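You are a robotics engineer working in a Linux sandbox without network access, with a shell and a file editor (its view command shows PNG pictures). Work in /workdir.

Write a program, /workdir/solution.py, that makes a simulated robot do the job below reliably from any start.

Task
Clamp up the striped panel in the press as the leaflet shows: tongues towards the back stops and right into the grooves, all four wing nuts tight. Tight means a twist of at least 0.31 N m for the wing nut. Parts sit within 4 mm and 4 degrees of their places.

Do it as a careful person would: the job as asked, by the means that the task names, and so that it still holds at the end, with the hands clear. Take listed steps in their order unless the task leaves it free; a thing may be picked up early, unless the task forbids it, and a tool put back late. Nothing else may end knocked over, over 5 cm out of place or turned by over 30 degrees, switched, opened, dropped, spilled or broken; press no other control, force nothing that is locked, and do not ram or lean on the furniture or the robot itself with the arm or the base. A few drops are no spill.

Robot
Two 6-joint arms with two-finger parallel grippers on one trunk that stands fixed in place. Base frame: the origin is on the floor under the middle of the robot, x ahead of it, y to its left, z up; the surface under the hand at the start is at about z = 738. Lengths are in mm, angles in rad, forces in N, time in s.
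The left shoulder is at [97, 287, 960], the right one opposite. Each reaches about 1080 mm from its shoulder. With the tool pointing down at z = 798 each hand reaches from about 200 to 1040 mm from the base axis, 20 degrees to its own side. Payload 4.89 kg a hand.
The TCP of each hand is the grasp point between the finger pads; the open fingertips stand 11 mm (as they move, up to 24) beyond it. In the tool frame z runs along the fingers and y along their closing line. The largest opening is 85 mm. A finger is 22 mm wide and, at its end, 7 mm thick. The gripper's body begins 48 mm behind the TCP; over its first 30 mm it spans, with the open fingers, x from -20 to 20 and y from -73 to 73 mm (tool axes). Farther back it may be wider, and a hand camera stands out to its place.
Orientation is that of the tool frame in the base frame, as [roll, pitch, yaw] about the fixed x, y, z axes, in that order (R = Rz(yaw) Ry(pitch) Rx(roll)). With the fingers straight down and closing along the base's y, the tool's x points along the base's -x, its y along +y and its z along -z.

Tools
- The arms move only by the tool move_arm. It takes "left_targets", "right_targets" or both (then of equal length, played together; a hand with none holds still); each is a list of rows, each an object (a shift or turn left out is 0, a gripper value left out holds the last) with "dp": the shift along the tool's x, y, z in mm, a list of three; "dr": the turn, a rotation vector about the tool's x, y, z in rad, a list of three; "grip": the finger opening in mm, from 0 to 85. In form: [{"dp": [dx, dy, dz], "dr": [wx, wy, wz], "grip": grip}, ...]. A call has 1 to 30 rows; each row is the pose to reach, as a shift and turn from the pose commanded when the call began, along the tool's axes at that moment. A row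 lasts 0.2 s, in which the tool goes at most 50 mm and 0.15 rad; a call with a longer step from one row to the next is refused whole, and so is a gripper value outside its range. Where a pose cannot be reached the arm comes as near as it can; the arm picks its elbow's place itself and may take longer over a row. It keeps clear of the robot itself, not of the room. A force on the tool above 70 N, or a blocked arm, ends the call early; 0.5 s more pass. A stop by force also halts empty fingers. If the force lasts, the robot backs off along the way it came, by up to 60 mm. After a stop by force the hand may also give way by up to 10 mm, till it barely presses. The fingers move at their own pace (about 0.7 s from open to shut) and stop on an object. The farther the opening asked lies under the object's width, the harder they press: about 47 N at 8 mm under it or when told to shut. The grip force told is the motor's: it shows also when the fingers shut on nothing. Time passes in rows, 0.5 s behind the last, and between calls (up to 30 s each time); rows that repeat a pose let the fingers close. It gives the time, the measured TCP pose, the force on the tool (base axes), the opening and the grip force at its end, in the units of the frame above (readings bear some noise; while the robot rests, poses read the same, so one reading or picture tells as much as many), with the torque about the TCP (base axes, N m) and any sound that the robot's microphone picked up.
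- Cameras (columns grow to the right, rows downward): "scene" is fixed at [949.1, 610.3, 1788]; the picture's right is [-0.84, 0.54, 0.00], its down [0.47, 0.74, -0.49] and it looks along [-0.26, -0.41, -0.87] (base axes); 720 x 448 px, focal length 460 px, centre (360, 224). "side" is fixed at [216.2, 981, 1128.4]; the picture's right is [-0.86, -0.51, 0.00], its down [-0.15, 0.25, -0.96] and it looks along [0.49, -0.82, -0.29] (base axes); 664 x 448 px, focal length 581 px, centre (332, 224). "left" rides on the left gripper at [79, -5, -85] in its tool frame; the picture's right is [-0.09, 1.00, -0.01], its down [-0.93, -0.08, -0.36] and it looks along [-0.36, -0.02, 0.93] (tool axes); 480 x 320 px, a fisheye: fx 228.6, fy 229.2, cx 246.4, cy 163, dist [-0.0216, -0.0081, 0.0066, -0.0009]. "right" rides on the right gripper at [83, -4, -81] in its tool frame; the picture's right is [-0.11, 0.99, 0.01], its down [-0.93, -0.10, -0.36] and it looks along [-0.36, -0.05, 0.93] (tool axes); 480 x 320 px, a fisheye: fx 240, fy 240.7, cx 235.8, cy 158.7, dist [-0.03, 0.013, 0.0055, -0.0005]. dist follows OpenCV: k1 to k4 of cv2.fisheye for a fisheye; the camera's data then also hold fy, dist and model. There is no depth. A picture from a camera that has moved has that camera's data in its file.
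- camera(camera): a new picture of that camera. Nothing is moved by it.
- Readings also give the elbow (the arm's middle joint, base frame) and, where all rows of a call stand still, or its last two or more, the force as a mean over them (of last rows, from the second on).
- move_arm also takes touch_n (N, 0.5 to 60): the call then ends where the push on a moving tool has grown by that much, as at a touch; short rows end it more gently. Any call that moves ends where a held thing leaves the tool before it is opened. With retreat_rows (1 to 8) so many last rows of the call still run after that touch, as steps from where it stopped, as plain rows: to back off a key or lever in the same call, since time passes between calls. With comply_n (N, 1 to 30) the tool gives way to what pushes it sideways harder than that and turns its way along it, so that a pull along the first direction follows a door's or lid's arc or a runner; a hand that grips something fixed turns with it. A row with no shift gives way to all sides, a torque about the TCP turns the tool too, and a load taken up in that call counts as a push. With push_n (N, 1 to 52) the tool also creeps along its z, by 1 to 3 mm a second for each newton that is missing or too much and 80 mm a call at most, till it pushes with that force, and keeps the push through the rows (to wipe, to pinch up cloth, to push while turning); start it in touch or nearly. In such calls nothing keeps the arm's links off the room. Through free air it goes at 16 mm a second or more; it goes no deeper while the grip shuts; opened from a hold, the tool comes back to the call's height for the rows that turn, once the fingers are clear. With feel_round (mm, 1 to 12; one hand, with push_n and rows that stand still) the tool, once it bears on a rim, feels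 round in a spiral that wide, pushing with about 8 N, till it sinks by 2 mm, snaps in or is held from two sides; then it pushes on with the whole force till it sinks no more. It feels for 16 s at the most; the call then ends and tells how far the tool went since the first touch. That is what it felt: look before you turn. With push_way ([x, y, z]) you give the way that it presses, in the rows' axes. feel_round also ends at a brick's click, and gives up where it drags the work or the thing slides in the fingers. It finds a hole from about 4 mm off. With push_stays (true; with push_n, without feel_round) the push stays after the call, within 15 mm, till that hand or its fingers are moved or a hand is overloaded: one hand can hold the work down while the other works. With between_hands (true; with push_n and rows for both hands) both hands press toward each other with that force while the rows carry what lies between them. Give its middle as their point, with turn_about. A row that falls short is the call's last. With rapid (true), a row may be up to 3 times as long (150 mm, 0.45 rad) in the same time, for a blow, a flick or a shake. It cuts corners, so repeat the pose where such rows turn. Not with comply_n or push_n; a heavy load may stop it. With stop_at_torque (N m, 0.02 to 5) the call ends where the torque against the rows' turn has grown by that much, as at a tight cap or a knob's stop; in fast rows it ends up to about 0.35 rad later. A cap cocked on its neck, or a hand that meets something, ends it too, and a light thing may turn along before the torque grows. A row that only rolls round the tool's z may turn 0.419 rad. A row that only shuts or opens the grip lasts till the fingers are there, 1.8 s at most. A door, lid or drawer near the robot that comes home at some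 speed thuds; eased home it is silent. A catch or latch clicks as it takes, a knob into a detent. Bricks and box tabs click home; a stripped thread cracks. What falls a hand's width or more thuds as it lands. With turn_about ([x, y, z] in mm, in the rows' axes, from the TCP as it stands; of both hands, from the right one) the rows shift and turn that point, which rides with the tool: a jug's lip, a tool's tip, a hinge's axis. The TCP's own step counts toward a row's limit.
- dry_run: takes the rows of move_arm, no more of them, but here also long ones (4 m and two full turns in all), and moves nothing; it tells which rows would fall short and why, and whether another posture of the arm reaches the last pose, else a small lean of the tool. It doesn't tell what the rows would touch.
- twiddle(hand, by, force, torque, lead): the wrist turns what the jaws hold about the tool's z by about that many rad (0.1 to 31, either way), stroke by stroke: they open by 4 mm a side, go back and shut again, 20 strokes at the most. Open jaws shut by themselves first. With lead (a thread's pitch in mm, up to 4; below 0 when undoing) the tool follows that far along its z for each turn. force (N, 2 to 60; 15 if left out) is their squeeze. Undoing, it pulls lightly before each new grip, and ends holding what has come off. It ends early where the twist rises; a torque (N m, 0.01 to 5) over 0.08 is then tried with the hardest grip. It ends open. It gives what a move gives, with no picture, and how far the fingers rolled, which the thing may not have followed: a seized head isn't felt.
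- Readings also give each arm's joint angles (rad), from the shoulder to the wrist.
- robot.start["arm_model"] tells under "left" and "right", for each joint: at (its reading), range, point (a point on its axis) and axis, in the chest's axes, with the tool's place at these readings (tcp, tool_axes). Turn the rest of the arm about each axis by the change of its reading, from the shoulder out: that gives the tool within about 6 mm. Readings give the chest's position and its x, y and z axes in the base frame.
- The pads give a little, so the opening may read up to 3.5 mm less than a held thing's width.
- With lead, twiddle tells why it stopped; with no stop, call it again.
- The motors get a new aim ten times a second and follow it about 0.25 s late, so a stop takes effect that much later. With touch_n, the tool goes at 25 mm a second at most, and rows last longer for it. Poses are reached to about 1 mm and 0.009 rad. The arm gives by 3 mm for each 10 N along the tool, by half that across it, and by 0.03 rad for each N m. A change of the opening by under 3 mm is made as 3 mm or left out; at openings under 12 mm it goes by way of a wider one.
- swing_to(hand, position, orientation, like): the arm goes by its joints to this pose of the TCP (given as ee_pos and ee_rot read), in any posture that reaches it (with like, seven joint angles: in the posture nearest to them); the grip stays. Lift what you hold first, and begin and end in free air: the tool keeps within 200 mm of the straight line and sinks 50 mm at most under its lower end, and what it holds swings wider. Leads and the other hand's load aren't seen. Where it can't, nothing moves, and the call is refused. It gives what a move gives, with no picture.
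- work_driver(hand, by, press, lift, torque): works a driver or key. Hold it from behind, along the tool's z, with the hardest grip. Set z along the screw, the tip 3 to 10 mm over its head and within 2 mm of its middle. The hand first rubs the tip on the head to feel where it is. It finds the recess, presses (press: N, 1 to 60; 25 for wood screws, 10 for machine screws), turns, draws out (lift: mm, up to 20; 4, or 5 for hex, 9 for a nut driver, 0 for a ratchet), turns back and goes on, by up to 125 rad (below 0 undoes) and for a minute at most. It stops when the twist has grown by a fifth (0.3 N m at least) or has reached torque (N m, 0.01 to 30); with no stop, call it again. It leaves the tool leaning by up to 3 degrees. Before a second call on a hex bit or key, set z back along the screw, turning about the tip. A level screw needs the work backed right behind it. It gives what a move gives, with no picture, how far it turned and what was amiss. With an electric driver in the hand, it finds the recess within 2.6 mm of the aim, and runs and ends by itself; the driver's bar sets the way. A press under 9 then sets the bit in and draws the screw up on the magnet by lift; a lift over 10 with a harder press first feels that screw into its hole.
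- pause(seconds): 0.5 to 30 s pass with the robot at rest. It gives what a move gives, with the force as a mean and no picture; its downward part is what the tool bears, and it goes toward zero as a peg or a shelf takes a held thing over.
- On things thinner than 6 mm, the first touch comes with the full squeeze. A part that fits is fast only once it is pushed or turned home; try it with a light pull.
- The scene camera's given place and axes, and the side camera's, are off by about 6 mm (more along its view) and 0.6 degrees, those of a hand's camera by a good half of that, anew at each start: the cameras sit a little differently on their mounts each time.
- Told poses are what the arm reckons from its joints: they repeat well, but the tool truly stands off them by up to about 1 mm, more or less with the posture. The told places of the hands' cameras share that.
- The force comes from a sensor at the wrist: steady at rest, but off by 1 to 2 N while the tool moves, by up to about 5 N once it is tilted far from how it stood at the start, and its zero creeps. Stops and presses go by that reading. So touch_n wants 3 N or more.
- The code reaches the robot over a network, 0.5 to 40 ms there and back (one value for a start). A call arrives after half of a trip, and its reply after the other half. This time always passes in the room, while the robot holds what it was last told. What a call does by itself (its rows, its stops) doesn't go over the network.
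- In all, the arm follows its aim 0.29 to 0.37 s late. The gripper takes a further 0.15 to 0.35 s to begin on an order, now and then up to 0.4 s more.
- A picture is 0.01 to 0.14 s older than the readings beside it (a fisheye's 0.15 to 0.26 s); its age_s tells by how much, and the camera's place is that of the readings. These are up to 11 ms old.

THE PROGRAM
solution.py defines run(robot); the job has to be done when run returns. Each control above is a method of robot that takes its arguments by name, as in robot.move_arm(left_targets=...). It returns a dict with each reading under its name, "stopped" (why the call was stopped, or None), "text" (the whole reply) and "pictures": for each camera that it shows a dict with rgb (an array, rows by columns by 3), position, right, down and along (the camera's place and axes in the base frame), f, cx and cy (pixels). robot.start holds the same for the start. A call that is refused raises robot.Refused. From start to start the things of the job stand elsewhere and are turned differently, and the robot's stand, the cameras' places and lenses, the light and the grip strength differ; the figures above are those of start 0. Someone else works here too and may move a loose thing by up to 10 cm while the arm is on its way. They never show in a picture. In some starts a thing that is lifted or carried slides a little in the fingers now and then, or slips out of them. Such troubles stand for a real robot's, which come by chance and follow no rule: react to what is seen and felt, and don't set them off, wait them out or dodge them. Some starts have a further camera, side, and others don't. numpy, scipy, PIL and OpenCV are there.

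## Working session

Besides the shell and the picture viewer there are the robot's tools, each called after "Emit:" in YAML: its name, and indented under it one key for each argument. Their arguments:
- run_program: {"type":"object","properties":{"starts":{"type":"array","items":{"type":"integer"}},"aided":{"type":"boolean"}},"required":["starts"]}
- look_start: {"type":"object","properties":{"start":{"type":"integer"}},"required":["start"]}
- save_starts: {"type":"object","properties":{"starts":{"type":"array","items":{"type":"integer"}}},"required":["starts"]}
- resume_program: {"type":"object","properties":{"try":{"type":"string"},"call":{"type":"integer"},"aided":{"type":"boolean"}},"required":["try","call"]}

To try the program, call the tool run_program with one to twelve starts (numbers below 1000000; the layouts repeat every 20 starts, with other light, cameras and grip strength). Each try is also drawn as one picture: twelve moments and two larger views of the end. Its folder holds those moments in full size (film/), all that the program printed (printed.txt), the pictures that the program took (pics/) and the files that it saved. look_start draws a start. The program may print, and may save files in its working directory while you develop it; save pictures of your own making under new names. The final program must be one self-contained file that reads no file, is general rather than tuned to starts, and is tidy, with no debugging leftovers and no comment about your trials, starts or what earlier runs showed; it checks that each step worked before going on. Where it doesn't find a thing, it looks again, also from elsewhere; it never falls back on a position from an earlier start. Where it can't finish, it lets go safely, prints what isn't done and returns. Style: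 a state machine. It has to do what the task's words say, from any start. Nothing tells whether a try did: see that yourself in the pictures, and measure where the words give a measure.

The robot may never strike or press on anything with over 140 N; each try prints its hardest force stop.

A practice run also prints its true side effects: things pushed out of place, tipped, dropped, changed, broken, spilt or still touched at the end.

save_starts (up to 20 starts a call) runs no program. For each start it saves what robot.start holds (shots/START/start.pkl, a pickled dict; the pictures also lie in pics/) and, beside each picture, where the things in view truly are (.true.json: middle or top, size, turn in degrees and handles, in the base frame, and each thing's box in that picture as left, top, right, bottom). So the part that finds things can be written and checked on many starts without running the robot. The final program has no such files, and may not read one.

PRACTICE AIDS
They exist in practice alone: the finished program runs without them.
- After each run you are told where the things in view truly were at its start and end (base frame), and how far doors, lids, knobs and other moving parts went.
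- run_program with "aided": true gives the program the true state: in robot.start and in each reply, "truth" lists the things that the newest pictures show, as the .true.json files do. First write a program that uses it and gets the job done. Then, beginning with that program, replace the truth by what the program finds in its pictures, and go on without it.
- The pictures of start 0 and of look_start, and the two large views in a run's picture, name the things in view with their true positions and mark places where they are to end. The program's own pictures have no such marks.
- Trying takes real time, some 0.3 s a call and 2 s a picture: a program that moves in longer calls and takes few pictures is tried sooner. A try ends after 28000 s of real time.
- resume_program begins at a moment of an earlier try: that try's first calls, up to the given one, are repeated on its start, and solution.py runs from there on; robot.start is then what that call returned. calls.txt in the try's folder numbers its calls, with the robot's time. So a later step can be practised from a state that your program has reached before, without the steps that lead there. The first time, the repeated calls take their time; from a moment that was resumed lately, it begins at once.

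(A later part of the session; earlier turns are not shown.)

```bash
cd /workdir && ls && wc -l src/* && cat src/00_head.py src/10_vision.py
```

```text
bak
build.py
dev
pics
runs
shots
solution.py
src
start0
tmp
   25 src/00_head.py
  331 src/10_vision.py
  271 src/20_things.py
  191 src/30_hand.py
   78 src/40_grasps.py
  608 src/50_job.py
 1504 total
"""Clamps up the striped panel: five staves, two bars and four wing nuts go into the press.

Lengths are in mm and angles in rad. All seeing is done with the hands' cameras, which are first calibrated on the press.
"""
import functools
import itertools

import cv2
import numpy as np
from scipy import ndimage, optimize
from scipy.spatial.transform import Rotation

PI = np.pi
UP = np.array([0.0, 0.0, 1.0])
MOUNT_SPREAD = np.array([4.0, 4.0, 5.0, 0.01, 0.01, 0.01])
WORK_AREA = ((250.0, 1200.0), (-760.0, 800.0))
ROUGH_TABLE_HEIGHT = 738.0


class Mishap(Exception):
    """A step went wrong; it may succeed after a new look at the table."""


class Stuck(Exception):
    """The job cannot be finished."""
# ---------------------------------------------------------------- geometry

def turn(vector):
    return Rotation.from_rotvec(np.asarray(vector, float)).as_matrix()


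def turn_z(angle):
    return turn([0.0, 0.0, angle])


def rotvec(matrix):
    return Rotation.from_matrix(matrix).as_rotvec()


def wrap(angle, period=2 * PI):
    return (angle + period / 2) % period - period / 2


def unit(vectors):
    return vectors / (np.linalg.norm(vectors, axis=-1, keepdims=True) + 1e-12)


def ramp(values, none, full):
    return np.clip((values - none) / (full - none), 0.0, 1.0)


def dotted(corners, spacing):
    """Points along the straight ways from corner to corner."""
    corners = np.array(corners, float)
    return np.concatenate([np.linspace(start, end, int(np.linalg.norm(end - start) / spacing) + 2)
                           for start, end in zip(corners, corners[1:])])


def grid(xs, ys, zs):
    return np.stack(np.meshgrid(xs, ys, zs, indexing="ij"), -1).astype(float)


class View:
    """One picture of a hand's fisheye camera, with a correction of the camera's told place."""

    def __init__(self, picture, mount, table_tone):
        self.rgb = picture["rgb"].astype(np.float32)
        self.table_tone = table_tone
        self.told_place = np.array(picture["position"], float)
        left, _, right = np.linalg.svd(np.array([picture[k] for k in ("right", "down", "along")], float))
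        self.told_axes = left @ right
        self.focal = np.array([picture["f"], picture["fy"]])
        self.centre = np.array([picture["cx"], picture["cy"]]) - 0.5
        self.dist = np.array(picture["dist"], float)
        rows, cols = np.indices(self.rgb.shape[:2])
        self.usable = np.hypot((cols - self.centre[0]) / self.focal[0], (rows - self.centre[1]) / self.focal[1]) < 0.98
        self.usable[:2] = self.usable[-2:] = self.usable[:, :2] = self.usable[:, -2:] = False
        self.set_mount(mount)

    def set_mount(self, mount):
        self.place = self.told_place + mount[:3] @ self.told_axes
        self.axes = turn(mount[3:6]) @ self.told_axes

    def _stretch(self, angle):
        return np.polyval(np.r_[self.dist[::-1], 1.0], angle * angle)

    def project(self, points):
        local = (np.asarray(points, float) - self.place) @ self.axes.T
        radius = np.hypot(local[..., 0], local[..., 1]) + 1e-9
        angle = np.minimum(np.arctan2(radius, local[..., 2]), 1.6)
        return local[..., :2] * (angle * self._stretch(angle) / radius)[..., None] * self.focal + self.centre

    def sees(self, pixels):
        col = np.clip(np.rint(pixels[..., 0]).astype(int), 0, self.usable.shape[1] - 1)
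        row = np.clip(np.rint(pixels[..., 1]).astype(int), 0, self.usable.shape[0] - 1)
        return self.usable[row, col]

    def colours(self, pixels):
        flat = pixels.reshape(pixels.shape[0], -1, 2).astype(np.float32)
        found = cv2.remap(self.rgb, flat, None, cv2.INTER_LINEAR, borderMode=cv2.BORDER_REPLICATE)
        return found.reshape(pixels.shape[:-1] + (3,))

    def tones(self, pixels):
        """Lightness, redness and yellowness, as logarithms and against the table's."""
        red, green, blue = np.moveaxis(np.log(self.colours(pixels) + 3.0), -1, 0)
        return np.stack([green, red - green, green - blue], -1) - self.table_tone

    def hide(self, corners):
        """Marks the picture of the convex body with these corners as unusable."""
        blend = np.linspace(0, 1, 6)[:, None, None, None]
        pixels = self.project((corners[:, None] * blend + corners[None] * (1 - blend)).reshape(-1, 3))
        mask = self.usable.astype(np.uint8)
        cv2.fillConvexPoly(mask, cv2.convexHull(np.rint(pixels).astype(np.int32)), 0)
        self.usable = mask > 0


class Plan:
    """A level patch as seen from straight above, blended from views; the steepest view counts most."""

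    def __init__(self, views, area, height, pixel):
        (x0, x1), (y0, y1) = area
        self.pixel = pixel
        self.points = grid(np.arange(x0, x1, pixel), np.arange(y0, y1, pixel), [height])[:, :, 0]
        total, weights = 0.0, 1e-12
        for view in views:
            pixels = view.project(self.points)
            weight = view.sees(pixels) * unit(view.place - self.points)[..., 2] ** 12
            total, weights = total + view.tones(pixels) * weight[..., None], weights + weight
        self.tones = (total / weights[..., None]).astype(np.float32)
        self.seen = weights > 1e-4

    def offsets(self, reach):
        """The x and y of the cells of a filter kernel."""
        cells = int(reach / self.pixel) + 1
        return np.mgrid[-cells:cells + 1, -cells:cells + 1] * self.pixel

    @staticmethod
    def contrast(values, inside, around):
        """At each cell, the mean of the values under one kernel less that under another."""
        return cv2.filter2D(values, -1, (inside / inside.sum() - around / around.sum()).astype(np.float32))

    def peaks(self, score, least):
        """The cells that score best within 20 mm round them, the best first."""
        rows, cols = np.nonzero((score > least) & (score == ndimage.maximum_filter(score, int(40 / self.pixel))))
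        return sorted(zip(rows, cols), key=lambda cell: -score[cell])[:30]

    def largest_patch(self, mask):
        """The outline of the largest patch of the mask, in mm."""
        mask = cv2.morphologyEx((mask & self.seen).astype(np.uint8), cv2.MORPH_OPEN, np.ones((5, 5)))
        outlines = cv2.findContours(mask, cv2.RETR_EXTERNAL, cv2.CHAIN_APPROX_NONE)[0]
        cols, rows = max(outlines, key=cv2.contourArea, default=np.zeros((1, 1, 2), int))[:, 0].T
        return self.points[rows, cols, :2].astype(np.float32)


class Shape:
    """Boxes, upright posts and level rings at nominal size, which give the edges that a camera can see."""

    def __init__(self, boxes=(), posts=(), rings=(), lines=None, spacing=5.0):
        self.boxes = np.array(boxes, float).reshape(-1, 2, 3)
        self.posts = list(posts)
        self.spacing = spacing
        if lines is None:
            lines = [line for box in self.boxes for line in self.box_edges(box)]
        pieces = [self._line(*line) for line in lines] + [self._ring(*ring) for ring in rings]
        self.points, self.tangents = (np.concatenate(part) for part in zip(*pieces))
        cores = [((x - .7 * r, y - .7 * r, low), (x + .7 * r, y + .7 * r, high - .5)) for x, y, r, low, high in self.posts]
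        self.solids = np.concatenate([self.boxes, np.array(cores, float).reshape(-1, 2, 3)])

    @staticmethod
    def box_edges(box):
        corners = list(itertools.product(*np.transpose(box)))
        return [(corners[i], corners[i | bit]) for i in range(8) for bit in (1, 2, 4) if not i & bit]

    def _line(self, start, end):
        start, end = np.array(start, float), np.array(end, float)
        length = np.linalg.norm(end - start)
        count = int(max(length / self.spacing, min(length / 2.5, 12))) if length > 6 else 0
        share = np.linspace(2.0, length - 2.0, count)[:, None] / max(length, 1.0)
        return start + (end - start) * share, np.tile(unit(end - start), (count, 1))

    @staticmethod
    def _ring(x, y, z, radius):
        angle = np.linspace(0, 2 * PI, 20, endpoint=False)
        out = np.c_[np.cos(angle), np.sin(angle), 0 * angle]
        return [x, y, z] + radius * out, np.cross(UP, out)

    def outline(self, eye):
        """Edge points and their directions, with the posts' flanks as seen from the eye."""
        pieces = [(self.points, self.tangents)]
        for x, y, radius, low, high in self.posts:
            towards = eye[:2] - [x, y]
            if np.linalg.norm(towards) > 2 * radius:
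                for sign in (-1, 1):
                    angle = np.arctan2(towards[1], towards[0]) + sign * np.arccos(radius / np.linalg.norm(towards))
                    flank = [x + radius * np.cos(angle), y + radius * np.sin(angle)]
                    pieces.append(self._line(flank + [low], flank + [high]))
        return (np.concatenate(part) for part in zip(*pieces))

    def blocks(self, points, eye):
        """Tells for each point whether the shape stands between it and the eye."""
        way = (eye - points)[:, None, None, :]
        reach = (self.solids + np.array([[0.05], [-0.05]]) - points[:, None, None, :]) / np.where(abs(way) < 1e-9, 1e-9, way)
        enter, leave = reach.min(2).max(2), reach.max(2).min(2)
        return ((np.maximum(enter, 0) < np.minimum(leave, 1))).any(1)


class Body:
    """A shape at a place, turned and scaled."""

    def __init__(self, shape, place, axes, scale):
        self.shape, self.place, self.axes, self.scale = shape, np.array(place, float), axes, scale

    @property
    def yaw(self):
        return float(np.arctan2(self.axes[1, 0], self.axes[0, 0]))

    @property
    def corners(self):
        return self.world([corner for box in self.shape.solids for corner in itertools.product(*box.T)])

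    @property
    def middle(self):
        return self.world((self.shape.solids[:, 0].min(0) + self.shape.solids[:, 1].max(0)) / 2)

    @property
    def tilt(self):
        return float(np.arccos(np.clip(self.axes[2, 2], -1, 1)))

    def world(self, points):
        return self.place + self.scale * np.asarray(points, float) @ self.axes.T

    def local(self, points):
        return (np.asarray(points, float) - self.place) @ self.axes / self.scale

    def blocks(self, points, eye):
        return self.shape.blocks(self.local(points), self.local(eye))

    def distance(self, points):
        """How near the points come to the body; below zero inside it."""
        low, high = self.shape.solids[:, 0], self.shape.solids[:, 1]
        outside = abs(self.local(points).reshape(-1, 1, 3) - (low + high) / 2) - (high - low) / 2
        return self.scale * float(np.min(np.linalg.norm(np.maximum(outside, 0), axis=2) + np.minimum(outside.max(2), 0)))

    def surface(self):
        """Points along the edges of the body's solids."""
        edges = [edge for box in self.shape.solids for edge in Shape.box_edges(box)]
        return self.world(np.concatenate([dotted(edge, 5.0) for edge in edges]))

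    def turned(self, roll=0.0, pitch=0.0, yaw=0.0):
        return self.moved(np.array([0.0, 0.0, 0.0, roll, pitch, yaw, 0.0]))

    def shifted(self, x=0.0, y=0.0, z=0.0):
        return self.moved(np.array([x, y, z, 0.0, 0.0, 0.0, 0.0]))

    def moved(self, change):
        """The body shifted and turned along its own axes, and scaled, by the seven numbers given."""
        return Body(self.shape, self.place + self.axes @ change[:3], self.axes @ turn(change[3:6]), self.scale + change[6])


def clearance(points, bodies):
    return min((body.distance(points) for body in bodies), default=np.inf)


# ---------------------------------------------------------------- fitting shapes to the edges in pictures

class EdgeMatch:
    """Pairs the edge points of a body that a view should show with the picture's edges near them."""

    STEP = 0.5

    def __init__(self, view, body, reach, others=()):
        self.view = view
        eye = body.local(view.place)
        points, tangents = body.shape.outline(eye)
        pixels = view.project(body.world(points))
        along = view.project(body.world(points + tangents)) - pixels
        keep = view.sees(pixels) & ~body.shape.blocks(points, eye) & (np.linalg.norm(along, axis=1) > 0.15)
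        for other in others:
            keep &= ~other.blocks(body.world(points), view.place)
        points, pixels, along = points[keep], pixels[keep], along[keep]
        stride = np.linalg.norm(along, axis=1) * body.shape.spacing
        along = unit(along)
        normals = along[:, ::-1] * [1, -1]
        room = self._room(pixels, along, normals, stride)
        keep = room > 3.0
        self.points, self.normals = points[keep], normals[keep]
        self.offsets, self.weights = np.zeros((2, int(keep.sum())))
        if keep.any():
            self._search(pixels[keep], along[keep], np.minimum(reach, np.maximum(room[keep] / 2, reach - 2.0)), reach)
        self.targets = pixels[keep] + self.normals * self.offsets[:, None]

    @staticmethod
    def _room(pixels, along, normals, stride):
        """How far each point lies from the next edge that runs beside it; edges close together blur into one."""
        apart = pixels[None] - pixels[:, None]
        across = abs(np.einsum("ijk,ik->ij", apart, normals))
        ahead = abs(np.einsum("ijk,ik->ij", apart, along))
        beside = (abs(along @ along.T) > 0.97) & (ahead < 0.6 * stride[:, None]) & (across > 0.35)
        return np.where(beside, across, 99.0).min(1, initial=99.0)

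    def _search(self, pixels, along, limit, reach):
        steps = np.arange(-reach - 2, reach + 2.01, self.STEP)
        grid = (pixels[:, None, None] + self.normals[:, None, None] * steps[None, :, None, None]
                + along[:, None, None] * np.linspace(-1.5, 1.5, 4)[None, None, :, None])
        profile = np.sqrt(self.view.colours(grid).mean(2) + 10.0)
        slope = np.linalg.norm(ndimage.gaussian_filter1d(profile, 1.4, axis=1, order=1), axis=2) / self.STEP
        before, here, after = slope[:, :-2], slope[:, 1:-1], slope[:, 2:]
        steps = steps[1:-1]
        peak = (here > before) & (here >= after) & (abs(steps) <= limit[:, None]) & self.view.sees(grid[:, 1:-1, 1])
        merit = np.where(peak, here * np.exp(-0.5 * (steps / (0.8 * reach)) ** 2), 0.0)
        pick = np.arange(len(pixels)), merit.argmax(1)
        curve = np.minimum(before[pick] - 2 * here[pick] + after[pick], -1e-9)
        self.offsets = steps[pick[1]] + self.STEP * np.clip(0.5 * (before[pick] - after[pick]) / curve, -1, 1)
        self.weights = np.where(merit[pick] > 0, np.clip((here[pick] - 0.12) / 0.3, 0.0, 1.0), 0.0)

    def errors(self, body):
        return ((self.view.project(body.world(self.points)) - self.targets) * self.normals).sum(1)


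def refine(errors, weights, start, spread, softness):
    """A few robust Gauss-Newton steps; spread tells how far each number may stray from zero (0: held)."""
    values, free = start.copy(), np.flatnonzero(spread)
    for _ in range(3):
        base = errors(values)
        slopes = np.stack([(errors(values + 1e-4 * spread[i] * np.eye(len(values))[i]) - base) * 1e4 for i in free], 1)
        trust = weights / (1 + (base / softness) ** 2) ** 2
        normal = slopes.T @ (slopes * trust[:, None]) + np.eye(len(free))
        values[free] -= spread[free] * np.linalg.solve(normal, slopes.T @ (base * trust) + values[free] / spread[free])
    return values


def fit(body, views, spread, reaches=(8, 5, 3, 2), others=(), mount=None):
    """Fits a body to the views; gives it with the share of its edges that the pictures bear out.

    With a mount, that correction of the camera's place is fitted too, and changed in place.
    """
    values = np.r_[np.zeros(7), np.zeros(6) if mount is None else mount]
    spread = np.r_[spread, np.zeros(6) if mount is None else MOUNT_SPREAD]

    def errors(trial):
        if mount is not None:
            mount[:] = trial[7:]
            for view in views:
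                view.set_mount(mount)
        moved = body.moved(trial)
        return np.concatenate([match.errors(moved) for match in matches])

    support = 0.0
    for reach in reaches:
        matches = [EdgeMatch(view, body.moved(values), reach, others) for view in views]
        weights = np.concatenate([match.weights for match in matches] + [[]])
        if np.count_nonzero(weights) < 10:
            return body, 0.0
        values = refine(errors, weights, values, spread, reach / 2)
        support = float(np.mean((weights > 0.1) & (abs(errors(values)) < 1.0)))
    return body.moved(values), support
```

```bash
cd /workdir && cat src/20_things.py
```

```text
# ---------------------------------------------------------------- the things of the job, at nominal size

RAIL_Y, RAIL_TOP, STOP_X, FENCE_Y, STUD_X, STUD_TOP = 80.0, 34.4, 85.8, 130.4, 112.4, 85.0
HALF_LENGTH, STAVE_WIDTH, STAVE_HEIGHT, TONGUE, BAR_WIDTH, BAR_HEIGHT = 130.0, 32.0, 20.0, 5.0, 30.0, 22.0
HUB_RADIUS, HUB_HEIGHT, BORE_RADIUS, WING_SPAN, WING_HEIGHT = 9.5, 12.0, 3.75, 42.4, 23.0


def rectangle(x0, x1, y0, y1, z):
    corners = [(x0, y0, z), (x0, y1, z), (x1, y1, z), (x1, y0, z)]
    return list(zip(corners, corners[1:] + corners[:1]))


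def press_shape():
    """The origin lies on the table between the studs, x points to the back stops and y to the side fence."""
    plate = 5.5
    boxes = [((-129.0, -119.6, 0.0), (129.7, 139.4, plate)), ((-64.2, FENCE_Y, plate), (85.0, 139.0, 49.0))]
    for y in (-RAIL_Y, RAIL_Y):
        boxes += [((-126.7, y - 14.5, plate), (127.9, y + 14.5, RAIL_TOP)),
                  ((STOP_X, y - 14.5, RAIL_TOP), (97.4, y + 14.5, 50.1))]
    label = rectangle(-122.8, -102.1, -45.3, 45.3, plate + 0.2)
    studs = list(itertools.product((-STUD_X, STUD_X), (-RAIL_Y, RAIL_Y)))
    return Shape(boxes, [(x, y, 3.6, RAIL_TOP, STUD_TOP) for x, y in studs], [(x, y, STUD_TOP, 3.6) for x, y in studs],
                 label + [line for box in boxes for line in Shape.box_edges(box)])


def stick_shape(width, height, tongue=False, holes=False):
    """A stave or a bar: the origin lies under its middle, x runs along it and the tongue points along y."""
    boxes = [((-HALF_LENGTH, -width / 2, 0.0), (HALF_LENGTH, width / 2, height))]
    lines = rectangle(-HALF_LENGTH, HALF_LENGTH, -width / 2, width / 2, height)
    if tongue:
        boxes.append(((-HALF_LENGTH, width / 2, 7.0), (HALF_LENGTH, width / 2 + TONGUE, 13.0)))
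        lines.append(((-HALF_LENGTH, width / 2 + TONGUE, 13.0), boxes[1][1]))
    return Shape(boxes, rings=[(x, 0.0, height, 4.6) for x in (-STUD_X, STUD_X) if holes], lines=lines)


def nut_shape():
    """The origin lies under the hub, and the wings stand along x."""
    wings = [((9.0, -2.35, 6.0), (20.5, 2.35, 22.5)), ((-20.5, -2.35, 6.0), (-9.0, 2.35, 22.5))]
    crests = [((side * 10.5, y, WING_HEIGHT), (side * 20.0, y, WING_HEIGHT)) for side in (-1, 1) for y in (-2.35, 2.35)]
    return Shape(wings, [(0.0, 0.0, HUB_RADIUS, 0.0, HUB_HEIGHT)],
                 [(0.0, 0.0, HUB_HEIGHT, radius) for radius in (HUB_RADIUS, BORE_RADIUS)], crests, spacing=2.0)


def nut_mesh():
    """The corners of a nut, and its faces from one wing to the other as (corner numbers, outward direction)."""
    def prism(low, high):
        first, count, middle = len(corners), len(low), (low + high).mean(0) / 2
        corners.extend([*low, *high])
        sides = [[i, (i + 1) % count, (i + 1) % count + count, i + count] for i in range(count)]
        for face in (first + np.array(face) for face in [*sides, range(count), range(count, 2 * count)]):
            a, b, c = (corners[i] for i in face[:3])
            yield face, np.cross(b - a, c - a) * np.sign(np.cross(b - a, c - a) @ (a - middle))

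    corners = []
    circle = np.array([turn_z(angle)[0] for angle in np.arange(14) * PI / 7])
    wing = np.array([(9, 0, 4.5), (13, 0, 4.5), (21.3, 0, 16), (20.5, 0, 21), (18, 0, 23), (12, 0, 23), (8, 0, 14)])
    wings = [list(prism(wing * [side, 1, 1] - [0, 2.35, 0], wing * [side, 1, 1] + [0, 2.35, 0])) for side in (-1, 1)]
    hub, bore = (list(prism(circle * radius, circle * radius + UP * HUB_HEIGHT)) for radius in (HUB_RADIUS, BORE_RADIUS))
    return np.array(corners), wings[0] + hub + bore[-2:] + wings[1]


PRESS, NUT = press_shape(), nut_shape()
NUT_CORNERS, NUT_FACES = nut_mesh()
UPRIGHT, UPSIDE_DOWN = np.eye(3), turn([PI, 0, 0])
ON_ITS_SIDE = [turn([tilt, 0, 0]) @ turn_z(roll) for tilt, roll in ((2.147, 0), (PI / 2, 0), (PI / 2, 0.34), (PI / 2, -0.34))]
PLAIN_STAVE = stick_shape(STAVE_WIDTH, STAVE_HEIGHT)
TONGUED_STAVE = stick_shape(STAVE_WIDTH, STAVE_HEIGHT, tongue=True)
BAR = stick_shape(BAR_WIDTH, BAR_HEIGHT, holes=True)
LEAFLET, LEAFLET_LEAN = Shape([((0.0, -200.0, 0.0), (70.0, 200.0, 282.0))]), 0.43


# ---------------------------------------------------------------- finding things in pictures

def best_fit(guesses, views, spread, reaches, others=()):
    """The best of the fits that begin at the guesses; the earlier ones win a close call."""
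    fits = [fit(guess, views, spread, reaches, others) for guess in guesses]
    return fits[np.argmax([support - 0.003 * rank for rank, (_, support) in enumerate(fits)])]


def steepest(views, place, count):
    """The views that look most steeply down on a place."""
    showing = [view for view in views if view.sees(view.project(place))]
    return sorted(showing, key=lambda view: -unit(view.place - place)[2])[:count]


def find_press(view, floor):
    """The press in one picture from above, roughly, or None."""
    plan = Plan([view], WORK_AREA, floor + RAIL_TOP / 2, 2.5)
    redness = ndimage.gaussian_filter(plan.tones[..., 1], 1.2)
    below = plan.seen & (np.linalg.norm(plan.points[..., :2] - view.place[:2], axis=2) < 400)
    centre, sides, angle = cv2.minAreaRect(plan.largest_patch(below & (redness < np.median(redness[below]) - 0.13)))
    if min(sides) < 200 or max(sides) > 350:
        return None
    guesses = [Body(PRESS, [centre[0] - 4, centre[1] - shift, floor], turn_z(wrap(np.radians(angle), PI / 2)), scale)
               for scale in (0.94, 1.0, 1.06) for shift in (3, 10, 17, 24)]
    return best_fit(guesses, [view], [20, 20, 0, 0, 0, 0.1, 0.08], (8, 5, 3, 2))[0]


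def find_leaflet(views, press):
    """The leaning face of the leaflet that stands behind the press, or None."""
    plan = Plan(views, WORK_AREA, press.place[2], 3.0)
    lightness, redness, yellowness = np.moveaxis(plan.tones, -1, 0)
    behind = (abs(press.local(plan.points)[..., :2] - [260, 0]) < [120, 480]).all(-1)
    outline = plan.largest_patch(ndimage.binary_closing((lightness > 0.35) & (redness + yellowness < 0.15) & behind,
                                                        np.ones((1, 41))))
    hull = cv2.approxPolyDP(cv2.convexHull(outline), 6, True)[:, 0]
    edges = np.roll(hull, -1, axis=0) - hull
    front = np.argmin(edges @ press.axes[:2, 1])
    axes = turn_z(np.arctan2(edges[front, 0], -edges[front, 1]))
    depth, across = ((outline - hull[front]) @ axes[:2, :2]).T
    foot = across[depth < 12]
    if np.ptp(foot) < 150:
        return None
    middle = np.r_[hull[front], press.place[2]] + axes[:, 1] * (foot.min() + foot.max()) / 2
    return Body(LEAFLET, middle, axes @ turn([0.0, LEAFLET_LEAN, 0.0]), (np.ptp(foot) + 8) / 400)


def stick_likeness(tones):
    """How much the tones look like those of a bar, a walnut stave and a pine stave, from 0 to 1."""
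    lightness, redness, yellowness = np.moveaxis(tones, -1, 0)
    red_excess = np.exp(lightness) * (np.exp(redness) - 1)
    return {"bar": ramp(redness, 0.38, 0.52) * np.maximum(ramp(red_excess, 0.45, 0.75), ramp(redness, 0.9, 1.2)),
            "walnut": ramp(redness, 0.05, 0.22) * ramp(redness, 0.62, 0.48) * ramp(lightness, 0.45, 0.22)
            * ramp(lightness, -0.9, -0.55),
            "pine": ramp(lightness, 0.18, 0.42) * ramp(redness + yellowness, 0.0, 0.1)}


def find_sticks(views, area, floor, scale):
    """The staves and bars that lie level at the height floor, as (clearness, kind, body), the clearest first."""
    plan = Plan(views, area, floor + STAVE_HEIGHT * scale, 3.5)
    likeness = stick_likeness(plan.tones)
    layers = np.stack(list(likeness.values()), -1).astype(np.float32)
    x, y = plan.offsets(HALF_LENGTH * scale + 15)
    yaws, scores = np.radians(np.arange(-90, 90, 3)), []
    for yaw in yaws:
        outside = np.maximum(abs(x * np.cos(yaw) + y * np.sin(yaw)) - HALF_LENGTH * scale,
                             abs(y * np.cos(yaw) - x * np.sin(yaw)) - STAVE_WIDTH / 2 * scale)
        scores.append(plan.contrast(layers, outside < 0, (outside > 3) & (outside < 15)))
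    found = []
    for kind, score in zip(likeness, np.moveaxis(np.array(scores), -1, 0)):
        while (best := score.max()) > 0.35:
            index, row, col = np.unravel_index(score.argmax(), score.shape)
            body = Body(BAR if kind == "bar" else PLAIN_STAVE, [*plan.points[row, col, :2], floor], turn_z(yaws[index]), scale)
            score[:, (abs(body.local(plan.points))[..., :2] < [HALF_LENGTH + 15, 26]).all(-1)] = 0
            body, support = best_fit([body.shifted(shift) for shift in (0, -6, 6)], steepest(views, body.place, 3),
                                     [5, 3, 0, 0, 0, 0.03, 0], (3, 2))
            found.append((best * support, kind, body))
    return sorted((entry for entry in found if entry[0] > 0.2), key=lambda entry: -entry[0])


def resting_nut(place, attitude, yaw, scale):
    """A nut that lies in one of its stable attitudes, with its middle over a place on some level face."""
    axes = turn_z(yaw) @ attitude
    foot = place - scale * np.r_[axes[:2, 2] * WING_HEIGHT / 2, (NUT_CORNERS @ axes[2]).min()]
    return Body(NUT, foot, axes, scale)


def find_standing_nuts(views, area, floor, scale):
    """The nuts that stand at the height floor, as (clearness, body): each a light ring round a dark bore."""
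    plan = Plan(views, area, floor + HUB_HEIGHT * scale, 1.25)
    blue = plan.tones[..., 0] - plan.tones[..., 2]
    x, y = plan.offsets(15 * scale) / scale
    radius = np.hypot(x, y)
    ring = (radius > 5.2) & (radius < 8.2)
    contrasts = [plan.contrast(blue, ring & (side > 0.7 * radius), radius < 2.5) for side in (x, y, -x, -y)]
    contrasts.append(2 * plan.contrast(blue, ring, (radius > 11) & (radius < 14)))
    score = np.min(contrasts, axis=0) * ndimage.minimum_filter(plan.seen, 15)
    found = []
    for cell in plan.peaks(score, 0.18):
        place = np.r_[plan.points[cell][:2], floor]
        turned = [resting_nut(place, UPRIGHT, yaw, scale) for yaw in np.radians(np.arange(0, 180, 3))]
        crests = np.array([body.world(grid([-17, -14, 14, 17], [-1, 1], [WING_HEIGHT]).reshape(-1, 3)) for body in turned])
        shine = sum(view.tones(view.project(crests))[..., 0].mean(1) for view in steepest(views, place, 2))
        found.append((score[cell], turned[np.argmax(shine)]))
    return found


def find_lying_nuts(views, area, floor, scale):
    """The nuts that lie on their side at the height floor, as (clearness, body): each two light wings and a hub."""
    plan = Plan(views, area, floor + HUB_RADIUS * scale, 2.0)
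    blue = plan.tones[..., 0] - plan.tones[..., 2]
    offsets = plan.offsets(30 * scale) / scale
    yaws, scores = np.arange(24) * PI / 12, []
    for yaw in yaws:
        x, y = np.tensordot(turn_z(-yaw)[:2, :2], offsets, 1)
        spots = np.array([np.hypot(x - 14.5, y + 3), np.hypot(x + 14.5, y + 3), np.hypot(x, y - 3)])
        around = (spots.min(0) > 9) & ((abs(x) > 14) | (abs(y - 5) > 8))
        scores.append(np.min([plan.contrast(blue, spot < 4.5, around & (spot < 14)) for spot in spots], axis=0))
    score = 2 * np.max(scores, axis=0) * ndimage.minimum_filter(plan.seen, 19)
    return [(score[cell], resting_nut(np.r_[plan.points[cell][:2], floor], ON_ITS_SIDE[1],
                                      yaws[np.argmax([layer[cell] for layer in scores])], scale))
            for cell in plan.peaks(score, 0.18)]


class NutMatch:
    """Tells what share of all that stands out near a place is explained by a nut whose faces are each of one colour."""

    def __init__(self, views, place):
        self.patches = []
        for view in steepest(views, place, 3):
            middle = view.project(place)
            radius = int(36 * view.focal[0] / np.linalg.norm(view.place - place))
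            pixels = np.rint(middle) + np.moveaxis(np.mgrid[-radius:radius + 1, -radius:radius + 1][::-1], 0, -1)
            ground = cv2.medianBlur(view.rgb.astype(np.uint8), 2 * int(0.7 * radius) + 1)
            ground = cv2.remap(ground, pixels.astype(np.float32), None, cv2.INTER_NEAREST)
            used = view.sees(pixels) & (np.linalg.norm(pixels - middle, axis=2) < radius)
            colours = np.log(view.colours(pixels)[used] + 40.0)
            oddness = np.sum((colours - np.log(ground[used] + 40.0)) ** 2, axis=1)
            self.patches.append((view, pixels[0, 0], used, colours, oddness))

    def share(self, nut):
        shares = []
        for view, origin, used, colours, oddness in self.patches:
            eye, labels = nut.local(view.place), np.zeros(used.shape, np.uint8)
            corners = np.rint((view.project(nut.world(NUT_CORNERS)) - origin) * 16).astype(np.int32)
            for label, (face, outwards) in enumerate(NUT_FACES[::1 if eye[0] > 0 else -1], 1):
                if (eye - NUT_CORNERS[face[0]]) @ outwards > 0:
                    cv2.fillConvexPoly(labels, corners[face], label, shift=4)
            covered = labels[used] > 0
            labels, colours = labels[used][covered], colours[covered]
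            even = sum(np.bincount(labels, channel) ** 2 / np.maximum(np.bincount(labels), 1) for channel in colours.T)
            shares.append((oddness[covered].sum() - np.sum(colours ** 2) + even.sum()) / oddness.sum())
        return sum(shares) / max(len(shares), 1)

    def fit(self, guess):
        """Slides and turns a nut about the upright until it fits best; gives it with its share."""
        def moved(change):
            spin = turn_z(change[2] / 15)
            return Body(NUT, guess.middle + [*change[:2], 0] + spin @ (guess.place - guess.middle), spin @ guess.axes, guess.scale)

        best = optimize.minimize(lambda change: -self.share(moved(change)), np.zeros(3), method="Nelder-Mead",
                                 options={"initial_simplex": 2.5 * np.eye(4, 3), "xatol": 0.15, "fatol": 0.01})
        return moved(best.x), -best.fun


def identify_nut(views, place, scale):
    """The nut that lies near a place on a level face, in whatever attitude, and how well it fits."""
    area = [(middle - 32, middle + 32) for middle in place[:2]]
    guesses = [resting_nut(place, UPRIGHT, 0.0, scale)]
    guesses += [body for _, body in find_standing_nuts(views, area, place[2], scale)[:1]]
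    for _, body in find_standing_nuts(views, area, place[2] + (WING_HEIGHT - HUB_HEIGHT) * scale, scale)[:1]:
        guesses += [resting_nut(np.r_[body.place[:2], place[2]], UPSIDE_DOWN, yaw, scale) for yaw in np.arange(6) * PI / 6]
    for _, body in find_lying_nuts(views, area, place[2], scale)[:1]:
        guesses += [resting_nut(np.r_[body.middle[:2], place[2]], attitude, body.yaw + yaw, scale)
                    for attitude in ON_ITS_SIDE for yaw in (0, PI)]
    return max(map(NutMatch(views, place + UP * HUB_HEIGHT).fit, guesses), key=lambda found: found[1])


def lengthwise_tone(view, stave, y, z, others):
    """The middling tone along a line that runs the length of a stave; not a number where too little of it shows."""
    points = stave.world(grid(np.arange(-120, 121, 3), [y], [z]).reshape(-1, 3))
    pixels = view.project(points)
    shown = view.sees(pixels)
    for other in others:
        shown &= ~other.blocks(points, view.place)
    return np.median(view.tones(pixels)[shown], axis=0) if shown.sum() >= 10 else np.full(3, np.nan)


def tongue_sign(view, stave, side, others):
    """From straight above: how much wood colour lies beside an edge, against that of the top (a tongue gives over 0.4)."""
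    tones = np.array([lengthwise_tone(view, stave, side * y, z, others) for y, z in ((19.0, 13.0), (10.0, STAVE_HEIGHT))])
    warmth = np.exp(tones[:, 0]) * (np.exp(tones[:, 1]) - np.exp(-tones[:, 2]))
    return float(warmth[0] / warmth[1])


def groove_sign(view, stave, side, others):
    """From the side: by how much the middle of an edge is darker than both its lips (a plain edge gives about 0)."""
    lightness = np.array([lengthwise_tone(view, stave, side * STAVE_WIDTH / 2, z, others)[0] for z in range(3, 18)])
    return float(np.max(np.minimum(lightness[:-10], lightness[10:]) - lightness[5:-5]))
```

```bash
cd /workdir && cat src/30_hand.py src/40_grasps.py
```

```text
# ---------------------------------------------------------------- hands

FINGER_HALF_WIDTH, FINGER_THICKNESS, WIDE_OPEN = 11.0, 12.5, 85.0


def pointing_down(yaw, lean=0.0):
    """Tool axes with the camera behind the direction yaw; lean tips the fingers towards that direction."""
    return turn_z(yaw) @ turn([0.0, -lean, 0.0]) @ np.diag([-1.0, 1.0, -1.0])


def fingertip(gap):
    """How far the fingertips stand beyond the TCP at this opening."""
    return np.sqrt(57.5 ** 2 - (gap / 2 - 5.7) ** 2) - 33.3


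def finger_hulls(gap, margin):
    """Corners of convex bodies that hold the fingers and their links, in tool axes."""
    tip, inner = fingertip(gap) + margin, gap / 2 - margin
    pad = [(inner, tip), (gap / 2 + 8 + margin, tip), (gap / 2 + 15 + margin, tip - 40), (inner, tip - 40)]
    links = [(inner, tip - 40), (gap / 2 + 32 + margin, tip - 44), (80, -95), (0, -95), (0, -72)]
    return [np.array([(x, side * y, z) for x in (-half - margin, half + margin) for y, z in section])
            for side in (-1, 1) for half, section in ((FINGER_HALF_WIDTH, pad), (20, links))]


@functools.lru_cache
def gripper_surface(gap):
    """Points on the outside of the fingers, the camera and the wrist, in tool axes."""
    tip, inner = fingertip(gap), gap / 2
    finger = [(FINGER_HALF_WIDTH, inner, tip), (FINGER_HALF_WIDTH, inner + 7, tip),
              (FINGER_HALF_WIDTH, inner + FINGER_THICKNESS, tip - 19), (14, inner + 14, tip - 35),
              (14, inner + 30, tip - 45), (14, inner + 32.5, tip - 51), (20, 73, -75)]
    fingers = dotted(finger, 3.0)[:, None] * grid(np.linspace(-1, 1, 5), [-1, 1], [1]).reshape(-1, 3)
    around = np.array([turn_z(angle)[0] for angle in np.arange(0, 2 * PI, 0.35)])
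    wrist = np.concatenate([around * radius - UP * back for back, radius in ((80, 40), (130, 45), (200, 55), (280, 55))])
    camera = [80, -4, -85] + 30 * unit(grid(*[np.linspace(-1, 1, 4)] * 3).reshape(-1, 3))
    return np.concatenate([fingers.reshape(-1, 3), wrist, camera])


class Hand:
    """One arm with its gripper and camera. Poses are in the base frame."""

    BASE, SIDE_OFFSET, WRIST_OFFSET, TOOL_LENGTH, ARM_LENGTH, WRIST_RANGE = (60.0, 420.0), 134.0, 100.0, 242.0, 817.0, 2.85

    def __init__(self, robot, name):
        self.robot, self.name = robot, name
        self.side = 1 if name == "left" else -1
        self.base = np.array(robot.start["chest position"]) + [self.BASE[0], self.side * self.BASE[1], 0.0]
        self.mount, self.table_tone = np.zeros(6), np.zeros(3)
        self.sight = 0.0  # how far from the fingers the camera sees along a stave that they hold
        self.press = None  # the press, where this arm reckons it to be
        self.part = self.load = None  # the part in the fingers, and its body in tool axes
        self.note(robot.start)
        self.aim, self.aim_axes = self.place, self.axes

    def note(self, reply):
        self.place = np.array(reply[f"{self.name}_ee_pos"], float)
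        self.axes = Rotation.from_euler("xyz", reply[f"{self.name}_ee_rot"]).as_matrix()
        self.force = np.array(reply[f"{self.name}_force"], float)
        self.torque = np.array(reply[f"{self.name}_ft_torque"], float)
        self.gap = float(reply[f"{self.name}_finger_gap"])

    def heading(self, place, axes=None):
        """The direction in which the arm stretches for this pose; the wrist's range is centred on it."""
        wrist = np.asarray(place) - self.base - (0 if axes is None else self.TOOL_LENGTH * axes[:, 2])
        return np.arctan2(wrist[1], wrist[0]) + self.side * np.arcsin(min(self.SIDE_OFFSET / np.hypot(*wrist[:2]), 1.0))

    def spare_reach(self, place, axes):
        """By how much the arm could stretch beyond this pose."""
        ahead, across = turn_z(self.heading(place, axes)).T[:2]
        wrist = place - self.base - self.TOOL_LENGTH * axes[:, 2] - self.WRIST_OFFSET * unit(np.cross(axes[:, 2], across))
        return self.ARM_LENGTH - np.hypot(wrist @ ahead, wrist[2])

    def wrist_turn(self, place, axes):
        """How far the wrist is wound back, against the sense of tightening, from the middle of its range."""
        return self.yaw_and_lean(place, axes)[0] - self.heading(place, axes)

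    def reaches(self, place, axes, lift=0.0):
        """Whether the arm gets to this pose, and from there straight up by lift."""
        return (min(self.spare_reach(place + UP * rise, axes) for rise in (0.0, lift)) > 8
                and abs(self.wrist_turn(place, axes)) < self.WRIST_RANGE)

    def within_reach(self, place, axes):
        """The pose, drawn in towards the shoulder as far as the arm's length demands."""
        inwards = -turn_z(self.heading(place, axes))[:, 0]
        return place + inwards * 1.2 * max(8 - self.spare_reach(place, axes), 0.0), axes

    def yaw_and_lean(self, place, axes):
        sine = np.cross(-UP, axes[:, 2])
        lean = unit(sine) * np.arctan2(np.linalg.norm(sine), -axes[2, 2])
        upright = turn(-lean) @ axes
        heading = self.heading(place, axes)
        return heading + wrap(np.arctan2(-upright[1, 0], -upright[0, 0]) - heading), lean

    def path(self, start, end, step=46.0, roll=0.128):
        """Poses, a row apart, along the straight way between two poses; the wrist keeps within its range."""
        (yaw0, lean0), (yaw1, lean1) = self.yaw_and_lean(*start), self.yaw_and_lean(*end)
        angle = np.hypot(yaw1 - yaw0, np.linalg.norm(lean1 - lean0))
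        count = max(1, int(np.ceil(max(np.linalg.norm(end[0] - start[0]) / step, angle / roll))))
        return [(start[0] + (end[0] - start[0]) * share,
                 turn(lean0 + (lean1 - lean0) * share) @ pointing_down(yaw0 + (yaw1 - yaw0) * share))
                for share in np.arange(1, count + 1) / count]

    def play(self, poses, grip=None, **options):
        """Runs the poses as rows; gives why the arm stopped early, or None."""
        for first in range(0, len(poses), 30):
            chunk = poses[first:first + 30]
            rows = [{"dp": ((place - self.aim) @ self.aim_axes).tolist(), "dr": rotvec(self.aim_axes.T @ axes).tolist()}
                    for place, axes in chunk]
            if grip is not None:
                rows[0]["grip"] = float(grip)
            reply = self.robot.move_arm(**{f"{self.name}_targets": rows}, **options)
            self.note(reply)
            astray = np.linalg.norm(self.place - chunk[-1][0]) > 20 or np.linalg.norm(rotvec(self.axes.T @ chunk[-1][1])) > 0.15
            stopped = reply["stopped"] or ("out of reach" if astray or "out of reach" in reply["text"] else None)
            if stopped:
                self.aim, self.aim_axes = self.place, self.axes
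                if "row's line" in stopped:
                    self.aim_axes = min(chunk, key=lambda pose: np.linalg.norm(pose[0] - self.place))[1]
                return stopped
            self.aim, self.aim_axes = chunk[-1]
        return None

    def attempt(self, place=None, axes=None, via=(), step=46.0, roll=0.128, rest=0, **options):
        """Goes through the poses in via to a pose and stands there for so many rows; gives why it stopped, or None."""
        end = (self.aim if place is None else np.array(place, float), self.aim_axes if axes is None else axes)
        stations = [(self.aim, self.aim_axes), *via, end]
        poses = [pose for start, stop in zip(stations, stations[1:]) for pose in self.path(start, stop, step, roll)]
        stopped = self.play(poses + [end] * rest, **options)
        if self.part and (self.gap < 10 or "left the tool" in (stopped or "")):
            kind, self.part, self.load = self.part.kind, None, None
            raise Mishap(f"the {kind} slipped out of the fingers")
        return stopped

    def move(self, *pose, **options):
        if stopped := self.attempt(*pose, **options):
            raise Mishap(f"the {self.name} arm was stopped: {stopped}")

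    def feel(self, way, force, step=2.0):
        """Goes along a way until something pushes back with this force; tells whether it did."""
        return self.attempt(self.aim + way, step=step, touch_n=force) is not None

    def roll(self, angle, pace, rest=0, **options):
        """Turns about the tool's own z, by the pace in each row; tells whether a torque stopped it."""
        count = int(abs(angle) / pace) + 1
        shares = np.minimum(np.arange(1, count + rest + 1) / count, 1.0)
        stopped = self.play([(self.aim, self.aim_axes @ turn_z(angle * share)) for share in shares], **options) or ""
        if stopped and "torque grew" not in stopped and "left the tool" not in stopped:
            raise Mishap(f"the {self.name} arm was stopped: {stopped}")
        return "torque grew" in stopped

    def feel_round(self, radius):
        """Presses down lightly and searches in a spiral until the load sinks into place."""
        self.note(self.robot.move_arm(**{f"{self.name}_targets": [{}, {}]}, push_n=6, feel_round=radius,
                                      push_way=(-UP @ self.aim_axes).tolist()))
        self.aim, self.aim_axes = self.place, self.axes

    def rise(self, height, **options):
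        self.move(*self.within_reach(self.aim + UP * height, self.aim_axes), **options)

    def release(self, opening):
        self.part = self.load = None
        self.move(grip=min(opening, WIDE_OPEN))

    def hold(self, body):
        """Notes where the body in the fingers is now."""
        self.load = Body(body.shape, (body.place - self.place) @ self.axes, self.axes.T @ body.axes, body.scale)

    def held_body(self):
        return Body(self.load.shape, self.place + self.axes @ self.load.place, self.axes @ self.load.axes, self.load.scale)

    def outside(self, gap):
        """Points on the hand and its load, in tool axes."""
        return np.concatenate([gripper_surface(round(gap))] + ([self.load.surface()] if self.load else []))

    def look(self):
        """A picture with the fingers masked out; the arm should have come to rest."""
        reply = self.robot.camera(camera=self.name)
        view = View(reply["pictures"][self.name], self.mount, self.table_tone)
        line = grid(np.arange(130), [0], [6]).reshape(-1, 3)
        self.sight = line[view.sees(view.project(self.place + line @ self.axes.T)), 0].max()
        for corners in finger_hulls(self.gap, 1.5 if self.mount.any() else 6.0):
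            view.hide(self.place + corners @ self.axes.T)
        return view


def tool_pose(load, body):
    """The pose of the tool that brings a load, given in tool axes, to where the body is."""
    axes = body.axes @ load.axes.T
    return body.place - axes @ load.place, axes


# ---------------------------------------------------------------- parts and how to take them

class Part:
    """A loose part. Once a stave is inspected, its body's y points to the edge that has to face the back stops."""

    def __init__(self, kind, body):
        self.kind, self.body = kind, body
        self.groove = None  # how clearly the other edge shows a groove

    @property
    def tongued(self):
        return self.body.shape is TONGUED_STAVE

    @property
    def needs_inspection(self):
        return self.kind in ("pine", "walnut") and self.groove is None


class Grasp:
    """A way to hold a part: the fingers close over a width round a point and reach down to a height above its foot."""

    def __init__(self, point, yaw, lean, width, play, tip_height, fit_for_work):
        self.axes = pointing_down(yaw, lean)
        depth = (point[2] - tip_height - FINGER_HALF_WIDTH * abs(np.sin(lean))) / np.cos(lean)
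        self.offset = point + self.axes[:, 2] * (depth - fingertip(width))
        self.width, self.opening = width, width + 2 * play
        self.fit_for_work = fit_for_work
        self.awkwardness = 4 * abs(lean) + abs(point[0]) / 100 + tip_height / 5 - play / 2

    def pose(self, body):
        return body.place + body.axes @ self.offset, body.axes @ self.axes


def stick_grasps(hand, part):
    """For work a stave or bar is held so that one end lies in the camera's sight; any other hold serves to shift it."""
    scale = part.body.scale
    tongue = TONGUE if part.tongued else 0.0
    width, tip_heights = (BAR_WIDTH, (4.0, 8.0, 11.0)) if part.kind == "bar" else (STAVE_WIDTH + tongue, (3.0, 5.0))
    holds = [(np.clip(hand.sight - 12, 78 * scale, 98), 0.0)] + [(from_end, lean) for from_end in range(16, 245, 19) for lean in (0.0, 0.3)]
    for (from_end, lean), yaw, play, tip_height in itertools.product(holds, (0.0, PI), (5.0, 2.5), tip_heights):
        point = np.array([(from_end - HALF_LENGTH * scale) * np.cos(yaw), tongue / 2 * scale, 12.0])
        yield Grasp(point, yaw, lean, width * scale, play, tip_height, (from_end, lean) == holds[0])


def nut_grasps(part, work_lean):
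    """A nut is held by its hub or its wing tips; for work, with the lean that the arm needs at the stud."""
    scale = part.body.scale
    for lean, yaw, play in itertools.product([work_lean, *np.arange(-0.6, 0.61, 0.1)], (0.0, PI), (6.0, 3.5)):
        corner = turn_z(yaw)[:, 0] * np.clip(25 * lean, -6, 6)
        yield Grasp(corner + UP * 8, yaw, lean, 2 * HUB_RADIUS * scale, play, 2.0, lean is work_lean)
        yield Grasp(UP * 17 * scale, yaw + PI / 2, lean, WING_SPAN * scale, play, 6.0, lean is work_lean)


class Screw:
    """A stud of the press, and the state of the nut on it."""

    PITCH = 1.25

    def __init__(self, x, y):
        self.x, self.y = x, y
        self.yaw = None  # the direction of the nut's wings
        self.caught_at = None  # the height of the nut's foot when it took the thread
        self.turned = 0.0
        self.twist = 0.0
        self.tight = False

    @property
    def name(self):
        return f"{'back' if self.x > 0 else 'front'} {'left' if self.y > 0 else 'right'}"

    def top(self, press):
        return press.world([self.x, self.y, STUD_TOP])

    def nut(self, press):
        height = self.caught_at - self.turned * self.PITCH / (2 * PI)
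        return Body(NUT, [*self.top(press)[:2], height], turn_z(self.yaw), press.scale)
```

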